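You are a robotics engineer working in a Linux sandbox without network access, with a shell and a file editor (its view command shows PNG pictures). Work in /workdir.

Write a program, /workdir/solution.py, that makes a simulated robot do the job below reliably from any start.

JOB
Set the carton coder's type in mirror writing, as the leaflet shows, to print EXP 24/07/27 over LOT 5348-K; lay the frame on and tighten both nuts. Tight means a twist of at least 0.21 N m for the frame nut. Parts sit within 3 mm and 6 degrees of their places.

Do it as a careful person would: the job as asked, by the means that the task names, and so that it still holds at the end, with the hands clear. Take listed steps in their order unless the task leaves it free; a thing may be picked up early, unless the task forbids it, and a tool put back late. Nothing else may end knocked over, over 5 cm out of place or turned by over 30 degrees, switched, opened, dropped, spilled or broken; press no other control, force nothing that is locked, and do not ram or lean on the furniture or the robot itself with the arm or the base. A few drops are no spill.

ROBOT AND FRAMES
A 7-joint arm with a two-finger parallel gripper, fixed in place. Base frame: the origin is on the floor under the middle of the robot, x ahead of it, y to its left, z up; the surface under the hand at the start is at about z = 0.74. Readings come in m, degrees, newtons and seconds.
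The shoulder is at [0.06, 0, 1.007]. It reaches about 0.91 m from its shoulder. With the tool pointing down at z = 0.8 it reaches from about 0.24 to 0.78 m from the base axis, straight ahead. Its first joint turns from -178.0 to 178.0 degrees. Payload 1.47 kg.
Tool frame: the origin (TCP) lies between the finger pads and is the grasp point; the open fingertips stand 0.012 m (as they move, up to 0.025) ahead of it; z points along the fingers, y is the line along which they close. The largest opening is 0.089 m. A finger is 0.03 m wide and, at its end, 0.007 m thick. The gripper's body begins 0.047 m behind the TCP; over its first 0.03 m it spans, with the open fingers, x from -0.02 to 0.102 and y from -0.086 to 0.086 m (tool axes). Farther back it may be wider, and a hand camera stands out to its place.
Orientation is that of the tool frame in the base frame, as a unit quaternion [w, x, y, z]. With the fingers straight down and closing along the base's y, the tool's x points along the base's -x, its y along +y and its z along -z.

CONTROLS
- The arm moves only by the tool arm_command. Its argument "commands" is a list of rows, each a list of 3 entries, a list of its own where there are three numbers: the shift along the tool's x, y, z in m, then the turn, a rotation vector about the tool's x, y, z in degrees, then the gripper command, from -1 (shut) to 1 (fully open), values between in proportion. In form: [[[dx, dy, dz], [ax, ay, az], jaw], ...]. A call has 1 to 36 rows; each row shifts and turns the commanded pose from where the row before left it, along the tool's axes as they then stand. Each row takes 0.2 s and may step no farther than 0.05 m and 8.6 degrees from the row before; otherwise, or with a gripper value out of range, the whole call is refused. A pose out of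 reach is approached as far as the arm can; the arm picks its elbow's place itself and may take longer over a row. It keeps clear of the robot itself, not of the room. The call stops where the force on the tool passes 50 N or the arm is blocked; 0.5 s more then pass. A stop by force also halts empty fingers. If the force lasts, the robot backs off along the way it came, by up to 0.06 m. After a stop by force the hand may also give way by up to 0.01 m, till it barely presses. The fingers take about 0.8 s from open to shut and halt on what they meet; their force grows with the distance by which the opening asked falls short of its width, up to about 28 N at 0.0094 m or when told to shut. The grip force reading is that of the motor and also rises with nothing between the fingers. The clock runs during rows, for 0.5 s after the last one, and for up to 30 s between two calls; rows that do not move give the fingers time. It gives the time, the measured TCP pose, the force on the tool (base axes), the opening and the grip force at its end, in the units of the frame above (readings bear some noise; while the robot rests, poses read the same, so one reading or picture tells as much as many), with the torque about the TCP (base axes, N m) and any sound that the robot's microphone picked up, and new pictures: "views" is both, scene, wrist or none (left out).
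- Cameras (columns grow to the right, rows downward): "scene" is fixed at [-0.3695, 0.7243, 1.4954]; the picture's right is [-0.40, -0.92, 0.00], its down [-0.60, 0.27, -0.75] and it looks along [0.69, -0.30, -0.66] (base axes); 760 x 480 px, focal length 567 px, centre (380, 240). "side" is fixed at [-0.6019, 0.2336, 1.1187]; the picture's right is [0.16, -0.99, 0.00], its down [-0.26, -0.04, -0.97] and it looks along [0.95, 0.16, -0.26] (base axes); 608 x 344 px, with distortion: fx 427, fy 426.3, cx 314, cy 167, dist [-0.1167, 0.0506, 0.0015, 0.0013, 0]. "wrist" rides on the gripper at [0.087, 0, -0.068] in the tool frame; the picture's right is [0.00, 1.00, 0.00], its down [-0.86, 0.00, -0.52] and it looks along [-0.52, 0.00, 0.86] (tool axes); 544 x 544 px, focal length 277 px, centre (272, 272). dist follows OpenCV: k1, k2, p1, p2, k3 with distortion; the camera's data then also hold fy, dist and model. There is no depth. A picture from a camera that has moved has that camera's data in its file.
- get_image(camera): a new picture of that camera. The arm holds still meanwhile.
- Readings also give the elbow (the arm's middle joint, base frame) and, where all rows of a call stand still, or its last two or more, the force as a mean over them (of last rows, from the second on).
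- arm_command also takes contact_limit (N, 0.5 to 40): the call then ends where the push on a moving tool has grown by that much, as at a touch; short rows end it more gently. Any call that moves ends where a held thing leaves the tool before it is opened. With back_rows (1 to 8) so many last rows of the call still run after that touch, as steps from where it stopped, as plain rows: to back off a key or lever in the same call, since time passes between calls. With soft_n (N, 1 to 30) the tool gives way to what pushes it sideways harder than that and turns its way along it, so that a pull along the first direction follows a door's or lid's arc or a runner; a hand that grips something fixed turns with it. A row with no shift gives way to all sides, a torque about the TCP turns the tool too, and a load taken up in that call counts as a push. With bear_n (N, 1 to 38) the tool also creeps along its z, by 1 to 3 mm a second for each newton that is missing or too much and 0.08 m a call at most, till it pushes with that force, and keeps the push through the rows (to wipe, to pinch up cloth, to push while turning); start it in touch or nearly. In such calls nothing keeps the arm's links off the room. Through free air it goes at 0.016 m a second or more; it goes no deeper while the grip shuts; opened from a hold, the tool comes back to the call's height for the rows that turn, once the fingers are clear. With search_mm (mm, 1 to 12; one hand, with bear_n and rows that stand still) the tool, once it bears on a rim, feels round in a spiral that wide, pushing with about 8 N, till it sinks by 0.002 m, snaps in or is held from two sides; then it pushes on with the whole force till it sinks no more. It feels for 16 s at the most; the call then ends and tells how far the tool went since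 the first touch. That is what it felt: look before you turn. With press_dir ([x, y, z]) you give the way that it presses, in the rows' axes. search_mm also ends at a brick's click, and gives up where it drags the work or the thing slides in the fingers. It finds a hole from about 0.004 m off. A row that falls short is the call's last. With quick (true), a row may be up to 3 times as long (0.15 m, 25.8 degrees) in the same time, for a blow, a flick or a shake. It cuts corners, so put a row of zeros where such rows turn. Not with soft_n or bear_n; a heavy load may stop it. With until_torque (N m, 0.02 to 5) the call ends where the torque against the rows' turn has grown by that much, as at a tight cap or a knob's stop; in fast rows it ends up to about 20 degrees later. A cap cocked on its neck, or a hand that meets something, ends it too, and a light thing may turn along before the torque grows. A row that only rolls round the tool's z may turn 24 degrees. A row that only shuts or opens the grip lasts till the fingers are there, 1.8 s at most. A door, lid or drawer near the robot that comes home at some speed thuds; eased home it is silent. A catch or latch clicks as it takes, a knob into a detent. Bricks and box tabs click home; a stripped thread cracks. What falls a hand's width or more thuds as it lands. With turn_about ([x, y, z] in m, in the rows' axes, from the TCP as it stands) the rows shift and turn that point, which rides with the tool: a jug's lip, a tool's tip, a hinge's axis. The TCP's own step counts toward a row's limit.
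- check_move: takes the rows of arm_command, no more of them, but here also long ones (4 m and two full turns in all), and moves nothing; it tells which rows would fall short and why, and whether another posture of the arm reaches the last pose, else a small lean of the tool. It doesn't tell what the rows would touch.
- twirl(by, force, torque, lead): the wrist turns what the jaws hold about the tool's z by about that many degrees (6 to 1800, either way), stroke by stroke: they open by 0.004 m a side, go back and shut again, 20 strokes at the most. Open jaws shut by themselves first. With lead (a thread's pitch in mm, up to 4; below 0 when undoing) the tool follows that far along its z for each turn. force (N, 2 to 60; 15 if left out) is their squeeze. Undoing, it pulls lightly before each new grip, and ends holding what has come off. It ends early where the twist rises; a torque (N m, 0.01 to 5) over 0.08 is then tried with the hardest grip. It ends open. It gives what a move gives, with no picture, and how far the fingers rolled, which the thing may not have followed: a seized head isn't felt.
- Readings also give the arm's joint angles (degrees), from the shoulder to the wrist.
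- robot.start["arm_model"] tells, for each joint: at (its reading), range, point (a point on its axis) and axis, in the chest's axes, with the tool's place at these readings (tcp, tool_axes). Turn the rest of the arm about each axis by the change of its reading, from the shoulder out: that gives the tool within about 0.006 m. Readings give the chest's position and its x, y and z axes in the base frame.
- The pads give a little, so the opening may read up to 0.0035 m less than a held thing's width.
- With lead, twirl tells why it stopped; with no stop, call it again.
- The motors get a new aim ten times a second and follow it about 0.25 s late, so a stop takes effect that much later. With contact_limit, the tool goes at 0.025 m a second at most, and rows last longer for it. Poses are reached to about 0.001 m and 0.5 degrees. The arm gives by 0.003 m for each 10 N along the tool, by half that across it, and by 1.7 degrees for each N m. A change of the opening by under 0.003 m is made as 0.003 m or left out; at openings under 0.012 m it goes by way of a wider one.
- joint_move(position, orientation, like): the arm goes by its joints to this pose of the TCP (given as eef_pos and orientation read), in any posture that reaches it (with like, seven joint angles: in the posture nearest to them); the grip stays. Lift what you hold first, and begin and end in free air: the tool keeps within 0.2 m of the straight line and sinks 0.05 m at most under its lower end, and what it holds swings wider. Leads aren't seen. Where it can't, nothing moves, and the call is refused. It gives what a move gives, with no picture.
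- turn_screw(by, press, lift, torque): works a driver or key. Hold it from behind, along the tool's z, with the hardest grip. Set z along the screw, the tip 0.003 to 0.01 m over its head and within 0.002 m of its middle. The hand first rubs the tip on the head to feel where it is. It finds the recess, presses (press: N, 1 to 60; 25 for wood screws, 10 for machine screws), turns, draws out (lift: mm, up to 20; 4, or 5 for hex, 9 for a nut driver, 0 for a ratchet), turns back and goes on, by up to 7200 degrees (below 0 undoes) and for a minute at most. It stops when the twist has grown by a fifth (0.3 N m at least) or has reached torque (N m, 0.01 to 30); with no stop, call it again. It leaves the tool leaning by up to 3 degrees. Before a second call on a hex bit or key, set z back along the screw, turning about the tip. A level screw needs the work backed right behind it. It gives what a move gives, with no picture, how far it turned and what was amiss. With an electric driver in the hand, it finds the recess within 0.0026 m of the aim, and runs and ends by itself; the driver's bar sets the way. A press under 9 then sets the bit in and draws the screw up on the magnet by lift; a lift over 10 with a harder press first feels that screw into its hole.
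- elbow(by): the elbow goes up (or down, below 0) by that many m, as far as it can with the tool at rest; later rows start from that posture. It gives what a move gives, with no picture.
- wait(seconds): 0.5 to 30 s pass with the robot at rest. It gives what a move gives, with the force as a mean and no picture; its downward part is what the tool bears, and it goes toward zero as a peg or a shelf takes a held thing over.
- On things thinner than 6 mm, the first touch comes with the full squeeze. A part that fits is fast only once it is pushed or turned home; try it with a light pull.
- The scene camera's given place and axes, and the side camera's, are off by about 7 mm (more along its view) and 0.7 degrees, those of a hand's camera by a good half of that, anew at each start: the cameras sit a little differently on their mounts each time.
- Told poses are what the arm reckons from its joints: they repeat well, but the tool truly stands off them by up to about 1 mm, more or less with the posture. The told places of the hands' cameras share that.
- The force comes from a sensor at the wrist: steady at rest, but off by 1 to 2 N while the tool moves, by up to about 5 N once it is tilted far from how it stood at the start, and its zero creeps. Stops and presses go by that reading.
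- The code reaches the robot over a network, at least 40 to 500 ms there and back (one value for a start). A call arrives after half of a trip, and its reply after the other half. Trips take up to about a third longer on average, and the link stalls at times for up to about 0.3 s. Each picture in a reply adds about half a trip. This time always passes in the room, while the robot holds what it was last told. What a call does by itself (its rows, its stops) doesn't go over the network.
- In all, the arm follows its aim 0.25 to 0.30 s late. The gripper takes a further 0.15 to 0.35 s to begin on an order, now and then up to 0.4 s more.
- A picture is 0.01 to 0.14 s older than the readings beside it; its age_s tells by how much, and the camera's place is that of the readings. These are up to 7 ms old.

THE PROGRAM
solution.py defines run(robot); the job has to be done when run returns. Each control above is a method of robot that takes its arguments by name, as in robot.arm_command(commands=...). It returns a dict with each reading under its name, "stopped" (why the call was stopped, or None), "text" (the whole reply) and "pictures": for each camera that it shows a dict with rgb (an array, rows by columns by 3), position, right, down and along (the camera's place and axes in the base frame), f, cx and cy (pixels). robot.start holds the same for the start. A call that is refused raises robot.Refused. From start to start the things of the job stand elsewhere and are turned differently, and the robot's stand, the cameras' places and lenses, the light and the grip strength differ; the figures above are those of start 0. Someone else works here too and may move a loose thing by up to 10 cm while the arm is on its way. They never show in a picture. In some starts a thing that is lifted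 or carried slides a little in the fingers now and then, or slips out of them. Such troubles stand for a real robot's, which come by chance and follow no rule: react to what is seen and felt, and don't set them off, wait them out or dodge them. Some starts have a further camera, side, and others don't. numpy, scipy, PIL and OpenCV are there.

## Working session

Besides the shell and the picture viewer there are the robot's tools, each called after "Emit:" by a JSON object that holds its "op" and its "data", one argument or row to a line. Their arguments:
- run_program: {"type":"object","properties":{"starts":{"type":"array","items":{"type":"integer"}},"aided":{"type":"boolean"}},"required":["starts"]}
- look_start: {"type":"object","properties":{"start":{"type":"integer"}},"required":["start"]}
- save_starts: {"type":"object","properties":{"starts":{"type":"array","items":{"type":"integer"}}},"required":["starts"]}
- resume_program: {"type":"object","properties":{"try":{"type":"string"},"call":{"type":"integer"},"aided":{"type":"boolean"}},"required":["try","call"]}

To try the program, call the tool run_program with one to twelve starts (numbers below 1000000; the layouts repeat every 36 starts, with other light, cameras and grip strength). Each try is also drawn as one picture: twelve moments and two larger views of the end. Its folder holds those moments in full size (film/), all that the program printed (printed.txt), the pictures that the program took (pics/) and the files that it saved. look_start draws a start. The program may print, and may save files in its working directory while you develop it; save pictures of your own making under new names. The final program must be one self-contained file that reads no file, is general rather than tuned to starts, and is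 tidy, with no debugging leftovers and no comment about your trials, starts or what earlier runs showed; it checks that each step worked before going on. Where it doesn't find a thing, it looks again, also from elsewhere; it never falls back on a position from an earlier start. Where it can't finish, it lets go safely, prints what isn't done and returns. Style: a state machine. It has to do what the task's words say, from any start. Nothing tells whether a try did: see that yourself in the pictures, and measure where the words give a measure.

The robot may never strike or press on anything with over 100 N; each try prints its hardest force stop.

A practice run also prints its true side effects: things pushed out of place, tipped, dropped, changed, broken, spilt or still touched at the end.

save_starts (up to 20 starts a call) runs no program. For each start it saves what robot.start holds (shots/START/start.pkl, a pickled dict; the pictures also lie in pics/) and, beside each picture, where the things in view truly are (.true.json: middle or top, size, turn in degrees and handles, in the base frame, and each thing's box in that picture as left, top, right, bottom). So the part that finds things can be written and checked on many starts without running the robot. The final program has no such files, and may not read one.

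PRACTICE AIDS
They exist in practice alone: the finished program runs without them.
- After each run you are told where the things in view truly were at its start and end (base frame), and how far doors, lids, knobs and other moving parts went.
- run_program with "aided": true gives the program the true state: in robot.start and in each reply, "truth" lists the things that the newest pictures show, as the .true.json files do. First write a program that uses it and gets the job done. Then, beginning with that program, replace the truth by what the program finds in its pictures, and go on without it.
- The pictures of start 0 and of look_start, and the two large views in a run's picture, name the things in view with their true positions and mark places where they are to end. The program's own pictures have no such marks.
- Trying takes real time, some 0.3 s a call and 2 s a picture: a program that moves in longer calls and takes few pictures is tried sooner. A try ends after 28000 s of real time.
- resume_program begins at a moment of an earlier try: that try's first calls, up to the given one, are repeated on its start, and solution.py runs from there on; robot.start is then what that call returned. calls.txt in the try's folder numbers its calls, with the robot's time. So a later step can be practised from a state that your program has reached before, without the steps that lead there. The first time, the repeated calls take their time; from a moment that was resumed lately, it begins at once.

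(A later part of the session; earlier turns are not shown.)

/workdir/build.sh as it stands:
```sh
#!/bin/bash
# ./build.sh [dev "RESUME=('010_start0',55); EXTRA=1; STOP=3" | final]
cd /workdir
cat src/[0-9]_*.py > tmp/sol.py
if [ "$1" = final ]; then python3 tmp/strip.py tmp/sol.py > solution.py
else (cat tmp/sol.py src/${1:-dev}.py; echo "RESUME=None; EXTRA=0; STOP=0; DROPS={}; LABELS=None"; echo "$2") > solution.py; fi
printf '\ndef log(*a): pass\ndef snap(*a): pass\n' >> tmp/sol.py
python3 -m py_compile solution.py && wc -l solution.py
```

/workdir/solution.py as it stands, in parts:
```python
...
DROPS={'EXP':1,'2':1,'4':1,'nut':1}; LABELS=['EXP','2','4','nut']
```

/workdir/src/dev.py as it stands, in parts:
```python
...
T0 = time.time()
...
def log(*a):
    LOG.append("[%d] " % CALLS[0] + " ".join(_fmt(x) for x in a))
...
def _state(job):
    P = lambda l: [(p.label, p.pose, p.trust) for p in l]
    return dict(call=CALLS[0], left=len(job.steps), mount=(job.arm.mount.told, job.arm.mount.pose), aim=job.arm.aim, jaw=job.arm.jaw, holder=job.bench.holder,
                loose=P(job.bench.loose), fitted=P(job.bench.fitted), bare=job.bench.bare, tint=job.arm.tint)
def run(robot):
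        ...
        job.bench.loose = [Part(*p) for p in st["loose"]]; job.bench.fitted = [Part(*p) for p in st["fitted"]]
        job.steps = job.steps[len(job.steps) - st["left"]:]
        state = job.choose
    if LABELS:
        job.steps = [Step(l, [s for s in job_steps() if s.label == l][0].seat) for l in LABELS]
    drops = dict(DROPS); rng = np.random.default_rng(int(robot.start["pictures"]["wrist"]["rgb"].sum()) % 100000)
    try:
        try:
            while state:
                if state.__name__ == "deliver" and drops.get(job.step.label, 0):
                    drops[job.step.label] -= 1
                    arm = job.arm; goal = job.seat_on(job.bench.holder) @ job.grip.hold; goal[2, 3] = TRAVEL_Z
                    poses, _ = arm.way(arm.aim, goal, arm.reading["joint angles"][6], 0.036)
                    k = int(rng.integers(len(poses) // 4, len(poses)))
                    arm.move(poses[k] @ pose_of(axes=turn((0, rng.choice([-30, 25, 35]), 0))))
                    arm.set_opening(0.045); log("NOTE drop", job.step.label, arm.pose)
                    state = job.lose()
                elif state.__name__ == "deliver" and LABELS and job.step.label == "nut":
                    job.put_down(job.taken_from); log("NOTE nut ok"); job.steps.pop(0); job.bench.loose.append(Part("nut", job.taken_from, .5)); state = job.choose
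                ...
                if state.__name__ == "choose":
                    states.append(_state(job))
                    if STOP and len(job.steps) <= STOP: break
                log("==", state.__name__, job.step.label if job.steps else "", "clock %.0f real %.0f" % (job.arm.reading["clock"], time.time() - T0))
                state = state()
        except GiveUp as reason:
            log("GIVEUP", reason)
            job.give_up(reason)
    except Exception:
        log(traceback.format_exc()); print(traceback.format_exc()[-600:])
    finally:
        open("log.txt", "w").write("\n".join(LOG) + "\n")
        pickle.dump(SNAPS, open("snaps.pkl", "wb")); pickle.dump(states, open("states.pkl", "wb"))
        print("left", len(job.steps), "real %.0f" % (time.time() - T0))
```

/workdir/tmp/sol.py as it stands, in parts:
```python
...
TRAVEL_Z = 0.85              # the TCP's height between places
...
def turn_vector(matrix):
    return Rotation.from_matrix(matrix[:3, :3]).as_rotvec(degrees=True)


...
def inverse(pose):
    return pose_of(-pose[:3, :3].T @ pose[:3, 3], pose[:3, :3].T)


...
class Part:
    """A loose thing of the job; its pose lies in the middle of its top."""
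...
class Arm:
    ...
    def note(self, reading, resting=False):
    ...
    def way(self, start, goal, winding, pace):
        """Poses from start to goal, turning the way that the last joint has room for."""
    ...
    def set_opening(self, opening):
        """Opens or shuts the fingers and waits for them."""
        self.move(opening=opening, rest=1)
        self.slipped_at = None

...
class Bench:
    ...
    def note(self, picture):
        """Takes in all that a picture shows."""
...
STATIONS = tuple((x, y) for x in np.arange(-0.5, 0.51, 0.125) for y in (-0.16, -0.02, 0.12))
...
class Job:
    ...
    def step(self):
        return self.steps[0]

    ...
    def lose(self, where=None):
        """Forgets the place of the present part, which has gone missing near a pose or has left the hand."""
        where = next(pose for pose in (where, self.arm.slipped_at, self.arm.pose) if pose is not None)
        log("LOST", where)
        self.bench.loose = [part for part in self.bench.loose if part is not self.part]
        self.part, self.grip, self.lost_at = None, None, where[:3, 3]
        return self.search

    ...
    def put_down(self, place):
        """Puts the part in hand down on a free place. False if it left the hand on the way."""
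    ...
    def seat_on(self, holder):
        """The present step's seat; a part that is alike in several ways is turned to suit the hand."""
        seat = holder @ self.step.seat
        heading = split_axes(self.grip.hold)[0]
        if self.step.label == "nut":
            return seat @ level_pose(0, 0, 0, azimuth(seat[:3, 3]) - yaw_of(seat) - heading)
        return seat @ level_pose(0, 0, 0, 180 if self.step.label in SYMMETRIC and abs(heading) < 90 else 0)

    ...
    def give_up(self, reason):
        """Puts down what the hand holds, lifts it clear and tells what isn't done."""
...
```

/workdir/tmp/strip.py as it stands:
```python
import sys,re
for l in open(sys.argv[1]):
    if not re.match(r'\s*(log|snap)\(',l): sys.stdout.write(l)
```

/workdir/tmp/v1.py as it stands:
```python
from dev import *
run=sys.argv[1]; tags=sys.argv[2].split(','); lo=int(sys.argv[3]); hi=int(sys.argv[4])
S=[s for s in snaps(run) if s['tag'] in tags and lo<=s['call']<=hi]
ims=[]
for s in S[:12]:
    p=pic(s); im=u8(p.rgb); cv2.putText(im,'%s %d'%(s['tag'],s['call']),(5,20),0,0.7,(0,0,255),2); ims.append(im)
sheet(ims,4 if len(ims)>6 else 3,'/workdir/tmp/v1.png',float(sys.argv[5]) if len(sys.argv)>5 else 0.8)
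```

View /workdir/tmp/v1.png

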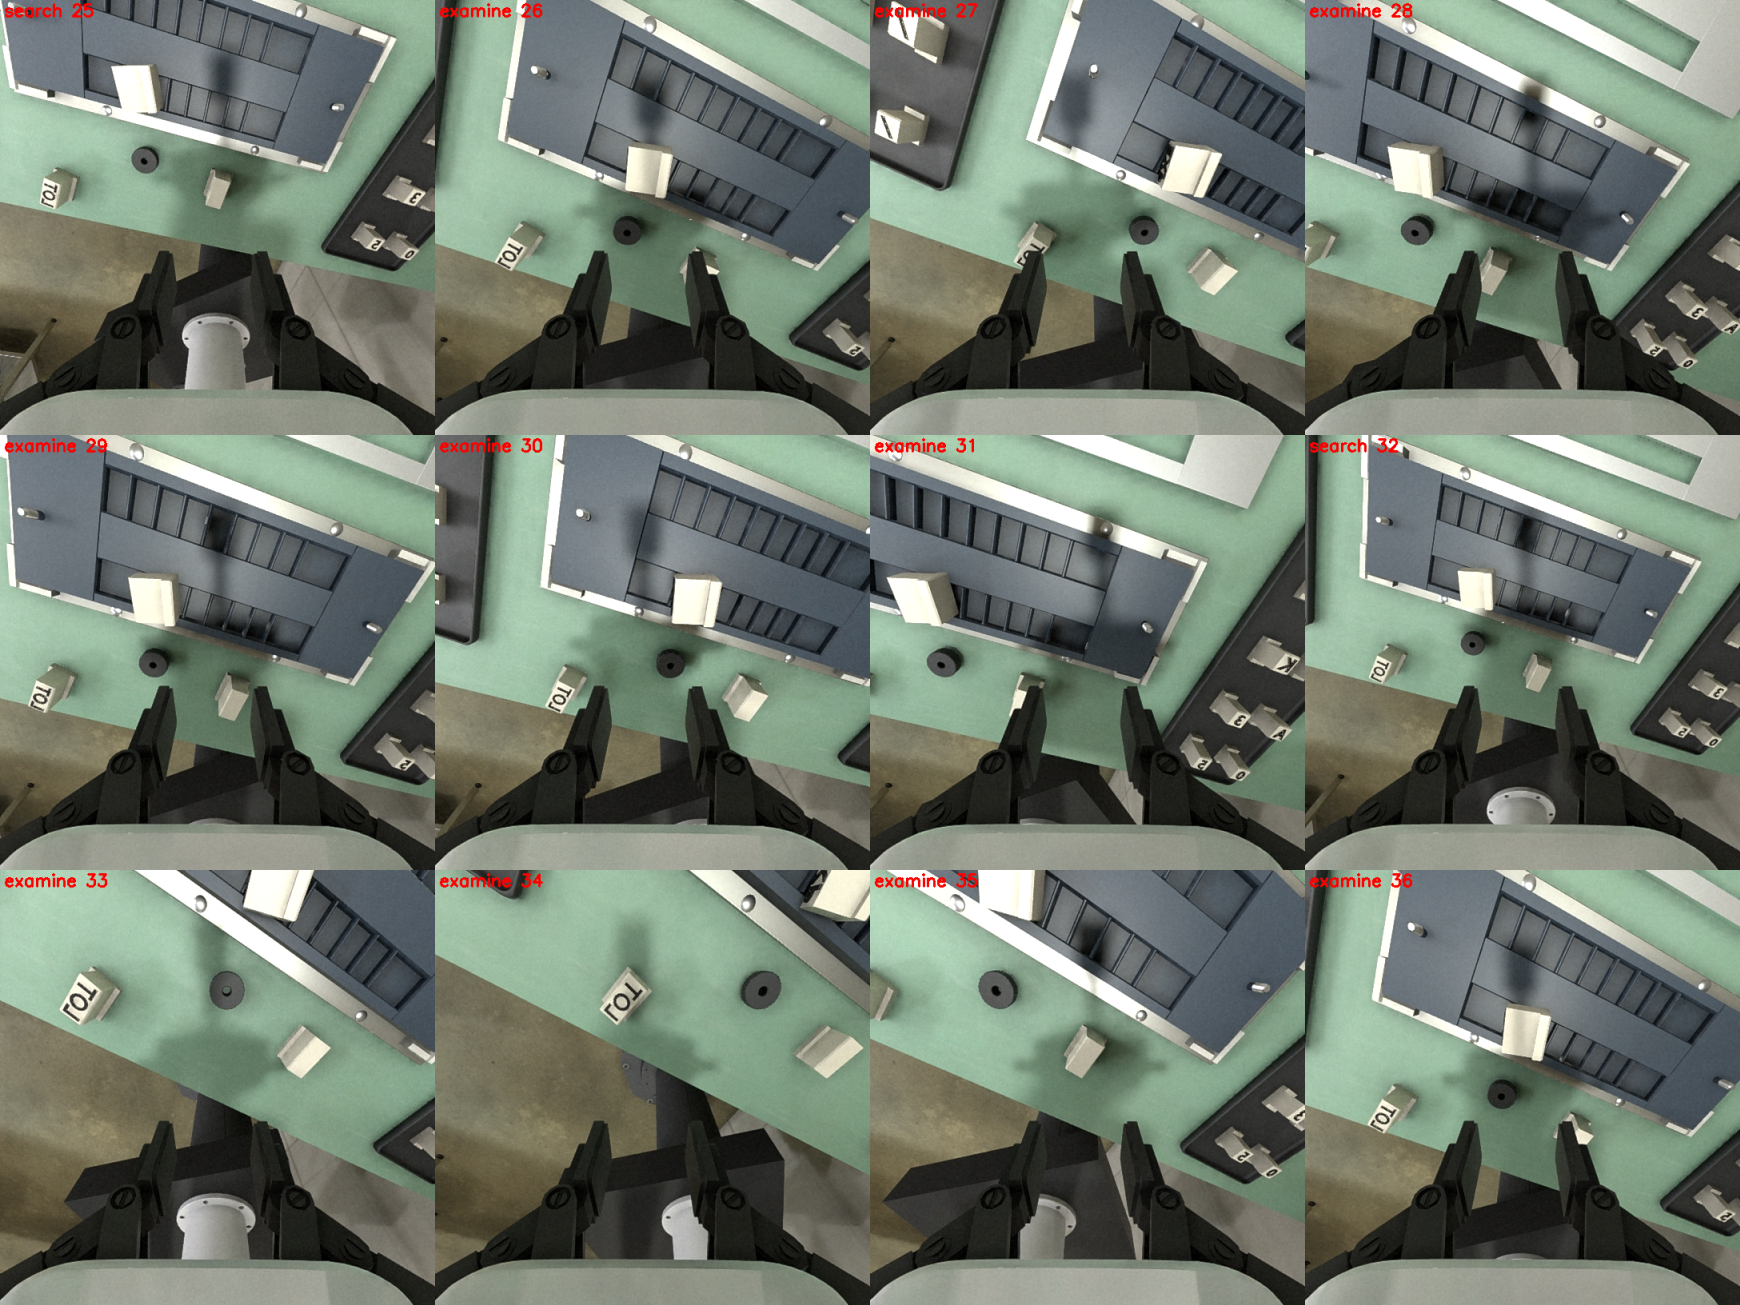

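```bash
cd /workdir && python3 - <<'E'
p='src/dev.py'; s=open(p).read()
a=s.index("    try:\n        try:\n            while state:"); b=s.index("    except Exception:")
new='''    if DROPS:
        global MOST_TRIES, STATIONS
        MOST_TRIES = 8; STATIONS = STATIONS[10:17:3]
    try:
        while state:
            try:
                if state.__name__ == "deliver" and drops.get(job.step.label, 0):
                    drops[job.step.label] -= 1
                    arm = job.arm; goal = job.seat_on(job.bench.holder) @ job.grip.hold; goal[2, 3] = TRAVEL_Z
                    poses, _ = arm.way(arm.aim, goal, arm.reading["joint angles"][6], 0.036)
                    k = max(len(poses) - int(rng.integers(3, 7)), 0); poses = [arm.aim] + poses
                    rows = [[t[:3, 3].tolist(), turn_vector(t).tolist(), -1.0 if i < k else 0.0] for i, t in enumerate(inverse(a) @ b for a, b in zip(poses, poses[1:]))]
                    arm.jaw = 0.0; arm.note(job.robot.arm_command(commands=rows[-36:]), resting=True); arm.set_opening(0.045)
                    log("NOTE drop", job.step.label, poses[min(k + 2, len(poses) - 1)])
                    state = job.lose(poses[min(k + 2, len(poses) - 1)])
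                elif state.__name__ == "deliver" and LABELS and job.step.label == "nut":
                    job.put_down(job.taken_from); log("NOTE nut ok"); job.steps.pop(0); job.bench.loose.append(Part("nut", job.taken_from, .5)); state = job.choose
                if state.__name__ == "inspect" and LABELS: break
                if state.__name__ == "choose":
                    states.append(_state(job))
                    if STOP and len(job.steps) <= STOP: break
                log("==", state.__name__, job.step.label if job.steps else "", "clock %.0f real %.0f" % (job.arm.reading["clock"], time.time() - T0))
                state = state()
            except GiveUp as reason:
                log("GIVEUP", reason)
                job.give_up(reason); state = None
                if DROPS:
                    job.bench.loose = [p for p in job.bench.loose if p.upright]; job.steps.pop(0); state = job.choose
'''
s=s[:a]+new+s[b:]
open(p,'w').write(s)
E
./build.sh dev "LABELS=['EXP','0','LOT','5','3','8','-','K','blank','nut','nut']; DROPS={l:1 for l in LABELS}; DROPS['nut']=2"; cd tmp; python3 v1.py 018_start0 search,missed 116 120 0.7
```

```text
1963 solution.py
```

View /workdir/tmp/v1.png

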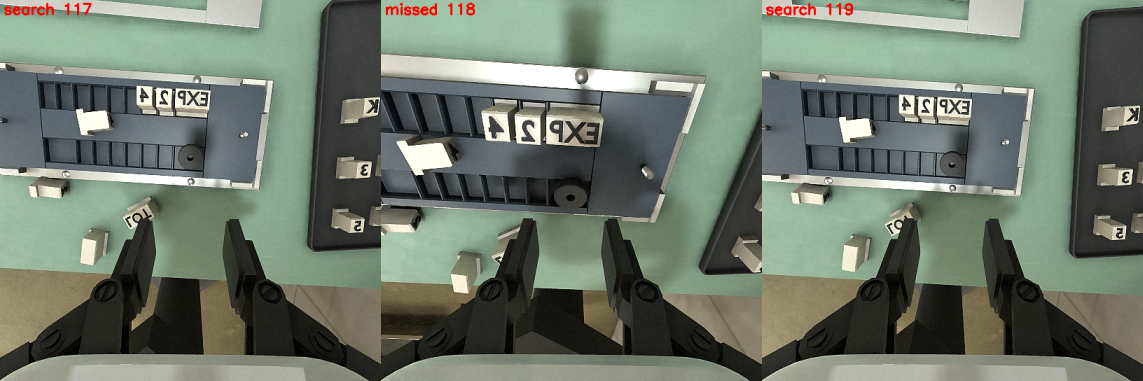

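Emit:
{"op": "run_program", "data": {
  "starts": [0,3,14,28]
}}

```text
start 0: the program ran to its end; ended at 648 s after 289 calls; force stops 0; side effects: none; picture: runs/019_start0/film.png
truly, at the start (base frame, m): expiry word type block middle [0.356, 0.256, 0.757], turned 60.0 degrees; figure two type block middle [0.626, 0.277, 0.761], turned -38.0 degrees; figure four type block middle [0.626, 0.36, 0.761], turned -38.0 degrees; slash type block middle [0.168, 0.649, 0.761], turned -59.0 degrees; figure nought type block middle [0.545, 0.172, 0.761], turned -38.0 degrees; figure seven type block middle [0.254, 0.76, 0.761], turned -59.0 degrees; slash type block middle [0.112, 0.614, 0.761], turned -59.0 degrees; figure two type block middle [0.224, 0.683, 0.761], turned -59.0 degrees; figure seven type block middle [0.666, 0.329, 0.761], turned -38.0 degrees; lot word type block middle [0.318, 0.381, 0.757], turned 167.0 degrees; figure five type block middle [0.505, 0.203, 0.761], turned -38.0 degrees; figure three type block middle [0.546, 0.255, 0.761], turned -38.0 degrees; figure four type block middle [0.281, 0.718, 0.761], turned -59.0 degrees; figure eight type block middle [0.198, 0.726, 0.761], turned -59.0 degrees; dash type block middle [0.085, 0.657, 0.761], turned -59.0 degrees; letter k type block middle [0.586, 0.307, 0.761], turned -38.0 degrees
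truly, at the end (base frame, m): expiry word type block middle [0.451, 0.435, 0.769], turned -45.0 degrees; figure two type block middle [0.626, 0.277, 0.761], turned -38.0 degrees; figure four type block middle [0.626, 0.36, 0.761], turned -38.0 degrees; slash type block middle [0.168, 0.649, 0.761], turned -59.0 degrees; figure nought type block middle [0.454, 0.387, 0.768], turned 18.0 degrees; figure seven type block middle [0.254, 0.76, 0.761], turned -59.0 degrees; slash type block middle [0.112, 0.614, 0.761], turned -59.0 degrees; figure two type block middle [0.224, 0.683, 0.761], turned -59.0 degrees; figure seven type block middle [0.666, 0.329, 0.761], turned -38.0 degrees; lot word type block middle [0.414, 0.398, 0.772], turned -103.0 degrees; figure five type block middle [0.432, 0.15, 0.748], turned 54.0 degrees; figure three type block middle [0.278, 0.293, 0.751], turned 59.0 degrees; figure four type block middle [0.28, 0.718, 0.761], turned -59.0 degrees; figure eight type block middle [0.369, 0.29, 0.748], turned -8.0 degrees; dash type block middle [0.334, 0.467, 0.769], turned -45.0 degrees; letter k type block middle [0.321, 0.48, 0.769], turned -45.0 degrees
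Not finished: there is no way to take hold of the part '0'. Not in place: 0, LOT, 5, 3, 8, -, K, blank, nut, nut
Not finished: there is no way to take hold of the part 'LOT'. Not in place: LOT, 5, 3, 8, -, K, blank, nut, nut
Not finished: there is no way to take hold of the part '5'. Not in place: 5, 3, 8, -, K, blank, nut, nut
Not finished: there is no way to take hold of the part '3'. Not in place: 3, 8, -, K, blank, nut, nut
Not finished: there is no way to take hold of the part '8'. Not in place: 8, -, K, blank, nut, nut
Not finished: there is no way to take hold of the part 'blank'. Not in place: blank, nut, nut
Not finished: there is no way to take hold of the part 'nut'. Not in place: nut, nut
Not finished: the part 'nut' couldn't be put in place. Not in place: nut
left 0 real 623

start 3: the program ran to its end; ended at 1042 s after 401 calls; force stops 0; side effects: dc type on the floor; picture: runs/019_start3/film.png
truly, at the start (base frame, m): expiry word type block middle [0.323, -0.064, 0.757], turned 120.0 degrees; figure two type block middle [0.215, -0.422, 0.761], turned -138.0 degrees; figure four type block middle [0.296, -0.437, 0.761], turned -138.0 degrees; slash type block middle [0.592, -0.003, 0.761], turned -139.0 degrees; figure nought type block middle [0.127, -0.324, 0.761], turned -138.0 degrees; figure seven type block middle [0.716, -0.071, 0.761], turned -139.0 degrees; slash type block middle [0.549, 0.047, 0.761], turned -139.0 degrees; figure two type block middle [0.635, -0.053, 0.761], turned -139.0 degrees; figure seven type block middle [0.259, -0.471, 0.761], turned -138.0 degrees; lot word type block middle [0.413, 0.003, 0.757], turned 121.0 degrees; figure five type block middle [0.164, -0.29, 0.761], turned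 -138.0 degrees; figure three type block middle [0.208, -0.339, 0.761], turned -138.0 degrees; figure four type block middle [0.678, -0.103, 0.761], turned -139.0 degrees; figure eight type block middle [0.673, -0.02, 0.761], turned -139.0 degrees; dash type block middle [0.587, 0.08, 0.761], turned -139.0 degrees; letter k type block middle [0.252, -0.388, 0.761], turned -138.0 degrees
truly, at the end (base frame, m): expiry word type block middle [0.495, -0.092, 0.771], turned 44.0 degrees; figure two type block middle [0.215, -0.422, 0.761], turned -138.0 degrees; figure four type block middle [0.296, -0.437, 0.761], turned -138.0 degrees; slash type block middle [0.592, -0.003, 0.761], turned -139.0 degrees; figure nought type block middle [0.168, -0.184, 0.748], turned 22.0 degrees; figure seven type block middle [0.716, -0.071, 0.761], turned -139.0 degrees; slash type block middle [0.549, 0.047, 0.761], turned -139.0 degrees; figure two type block middle [0.635, -0.053, 0.761], turned -139.0 degrees; figure seven type block middle [0.259, -0.471, 0.761], turned -138.0 degrees; lot word type block middle [0.486, -0.087, 0.798], turned -135.0 degrees; figure five type block middle [0.377, -0.211, 0.769], turned -135.0 degrees; figure three type block middle [0.448, -0.087, 0.751], turned 135.0 degrees; figure four type block middle [0.678, -0.103, 0.761], turned -139.0 degrees; figure eight type block middle [0.418, -0.171, 0.769], turned 45.0 degrees; dash type block middle [0.431, -0.157, 0.769], turned -135.0 degrees; letter k type block middle [0.82, -0.176, 0.008], turned 90.0 degrees
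Not finished: there is no way to take hold of the part 'EXP'. Not in place: EXP, 0, LOT, 5, 3, 8, -, K, blank, nut, nut
Not finished: there is no way to take hold of the part '0'. Not in place: 0, LOT, 5, 3, 8, -, K, blank, nut, nut
Not finished: there is no way to take hold of the part 'LOT'. Not in place: LOT, 5, 3, 8, -, K, blank, nut, nut
Not finished: the part '3' wasn't found. Not in place: 3, 8, -, K, blank, nut, nut
Not finished: there is no way to take hold of the part 'K'. Not in place: K, blank, nut, nut
Not finished: there is no way to take hold of the part 'blank'. Not in place: blank, nut, nut
Not finished: there is no way to take hold of the part 'nut'. Not in place: nut, nut
Not finished: there is no way to take hold of the part 'nut'. Not in place: nut
left 0 real 1025

start 14: the program ran to its end; ended at 437 s after 184 calls; force stops 0; side effects: none; picture: runs/019_start14/film.png
truly, at the start (base frame, m): expiry word type block middle [0.308, 0.228, 0.757], turned -165.0 degrees; figure two type block middle [0.54, -0.162, 0.761], turned -97.0 degrees; figure four type block middle [0.611, -0.12, 0.761], turned -97.0 degrees; slash type block middle [0.418, 0.395, 0.761], turned -90.0 degrees; figure nought type block middle [0.409, -0.147, 0.761], turned -97.0 degrees; figure seven type block middle [0.55, 0.445, 0.761], turned -90.0 degrees; slash type block middle [0.352, 0.395, 0.761], turned -90.0 degrees; figure two type block middle [0.484, 0.395, 0.761], turned -90.0 degrees; figure seven type block middle [0.606, -0.17, 0.761], turned -97.0 degrees; lot word type block middle [0.483, 0.532, 0.757], turned 177.0 degrees; figure five type block middle [0.415, -0.097, 0.761], turned -97.0 degrees; figure three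 type block middle [0.48, -0.105, 0.761], turned -97.0 degrees; figure four type block middle [0.55, 0.395, 0.761], turned -90.0 degrees; figure eight type block middle [0.484, 0.445, 0.761], turned -90.0 degrees; dash type block middle [0.352, 0.445, 0.761], turned -90.0 degrees; letter k type block middle [0.546, -0.112, 0.761], turned -97.0 degrees
truly, at the end (base frame, m): expiry word type block middle [0.516, 0.098, 0.762], turned -147.0 degrees; figure two type block middle [0.54, -0.162, 0.761], turned -97.0 degrees; figure four type block middle [0.611, -0.12, 0.761], turned -97.0 degrees; slash type block middle [0.418, 0.395, 0.761], turned -90.0 degrees; figure nought type block middle [0.409, -0.087, 0.761], turned -90.0 degrees; figure seven type block middle [0.55, 0.445, 0.761], turned -90.0 degrees; slash type block middle [0.352, 0.395, 0.761], turned -90.0 degrees; figure two type block middle [0.484, 0.395, 0.761], turned -90.0 degrees; figure seven type block middle [0.606, -0.17, 0.761], turned -97.0 degrees; lot word type block middle [0.416, 0.089, 0.769], turned -89.0 degrees; figure five type block middle [0.414, -0.115, 0.752], turned 87.0 degrees; figure three type block middle [0.523, 0.055, 0.756], turned -171.0 degrees; figure four type block middle [0.55, 0.395, 0.761], turned -90.0 degrees; figure eight type block middle [0.423, 0.347, 0.755], turned 90.0 degrees; dash type block middle [0.352, 0.445, 0.761], turned -90.0 degrees; letter k type block middle [0.546, -0.112, 0.761], turned -97.0 degrees
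Not finished: the part 'EXP' wasn't found. Not in place: EXP, 0, LOT, 5, 3, 8, -, K, blank, nut, nut
Not finished: there is no way to take hold of the part '0'. Not in place: 0, LOT, 5, 3, 8, -, K, blank, nut, nut
Not finished: there is no way to take hold of the part '5'. Not in place: 5, 3, 8, -, K, blank, nut, nut
Not finished: the part '3' wasn't found. Not in place: 3, 8, -, K, blank, nut, nut
Not finished: the part '8' wasn't found. Not in place: 8, -, K, blank, nut, nut
Not finished: the part '-' wasn't found. Not in place: -, K, blank, nut, nut
Not finished: the part 'K' wasn't found. Not in place: K, blank, nut, nut
Not finished: the part 'blank' wasn't found. Not in place: blank, nut, nut
Not finished: the part 'nut' wasn't found. Not in place: nut, nut
Not finished: the part 'nut' wasn't found. Not in place: nut
left 0 real 421

start 28: the program ran to its end; ended at 732 s after 298 calls; force stops 0; side effects: dc type on the floor; picture: runs/019_start28/film.png
truly, at the start (base frame, m): expiry word type block middle [0.268, -0.063, 0.757], turned 27.0 degrees; figure two type block middle [0.515, -0.244, 0.761], turned -92.0 degrees; figure four type block middle [0.582, -0.197, 0.761], turned -92.0 degrees; slash type block middle [0.458, 0.311, 0.761], turned -80.0 degrees; figure nought type block middle [0.383, -0.24, 0.761], turned -92.0 degrees; figure seven type block middle [0.579, 0.383, 0.761], turned -80.0 degrees; slash type block middle [0.393, 0.299, 0.761], turned -80.0 degrees; figure two type block middle [0.523, 0.322, 0.761], turned -80.0 degrees; figure seven type block middle [0.581, -0.247, 0.761], turned -92.0 degrees; lot word type block middle [0.288, 0.316, 0.757], turned 152.0 degrees; figure five type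 block middle [0.385, -0.19, 0.761], turned -92.0 degrees; figure three type block middle [0.451, -0.192, 0.761], turned -92.0 degrees; figure four type block middle [0.588, 0.334, 0.761], turned -80.0 degrees; figure eight type block middle [0.514, 0.372, 0.761], turned -80.0 degrees; dash type block middle [0.384, 0.348, 0.761], turned -80.0 degrees; letter k type block middle [0.516, -0.194, 0.761], turned -92.0 degrees
truly, at the end (base frame, m): expiry word type block middle [0.525, -0.052, 0.754], turned -10.0 degrees; figure two type block middle [0.515, -0.245, 0.761], turned -92.0 degrees; figure four type block middle [0.582, -0.197, 0.761], turned -92.0 degrees; slash type block middle [0.458, 0.318, 0.761], turned -70.0 degrees; figure nought type block middle [0.476, 0.075, 0.769], turned -90.0 degrees; figure seven type block middle [0.579, 0.383, 0.761], turned -80.0 degrees; slash type block middle [0.392, 0.308, 0.761], turned -58.0 degrees; figure two type block middle [0.523, 0.322, 0.761], turned -80.0 degrees; figure seven type block middle [0.581, -0.247, 0.761], turned -92.0 degrees; lot word type block middle [0.422, -0.041, 0.011], turned 136.0 degrees; figure five type block middle [0.462, -0.054, 0.768], turned -5.0 degrees; figure three type block middle [0.416, 0.037, 0.769], turned -90.0 degrees; figure four type block middle [0.588, 0.334, 0.761], turned -80.0 degrees; figure eight type block middle [0.465, 0.29, 0.756], turned 100.0 degrees; dash type block middle [0.408, 0.282, 0.761], turned -75.0 degrees; letter k type block middle [0.44, 0.093, 0.768], turned 59.0 degrees
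Not finished: there is no way to take hold of the part 'EXP'. Not in place: EXP, 0, LOT, 5, 3, 8, -, K, blank, nut, nut
Not finished: there is no way to take hold of the part 'LOT'. Not in place: LOT, 5, 3, 8, -, K, blank, nut, nut
Not finished: there is no way to take hold of the part '5'. Not in place: 5, 3, 8, -, K, blank, nut, nut
Not finished: there is no way to take hold of the part '8'. Not in place: 8, -, K, blank, nut, nut
Not finished: there is no way to take hold of the part '-'. Not in place: -, K, blank, nut, nut
Not finished: there is no way to take hold of the part 'K'. Not in place: K, blank, nut, nut
Not finished: there is no way to take hold of the part 'blank'. Not in place: blank, nut, nut
left 0 real 702
```

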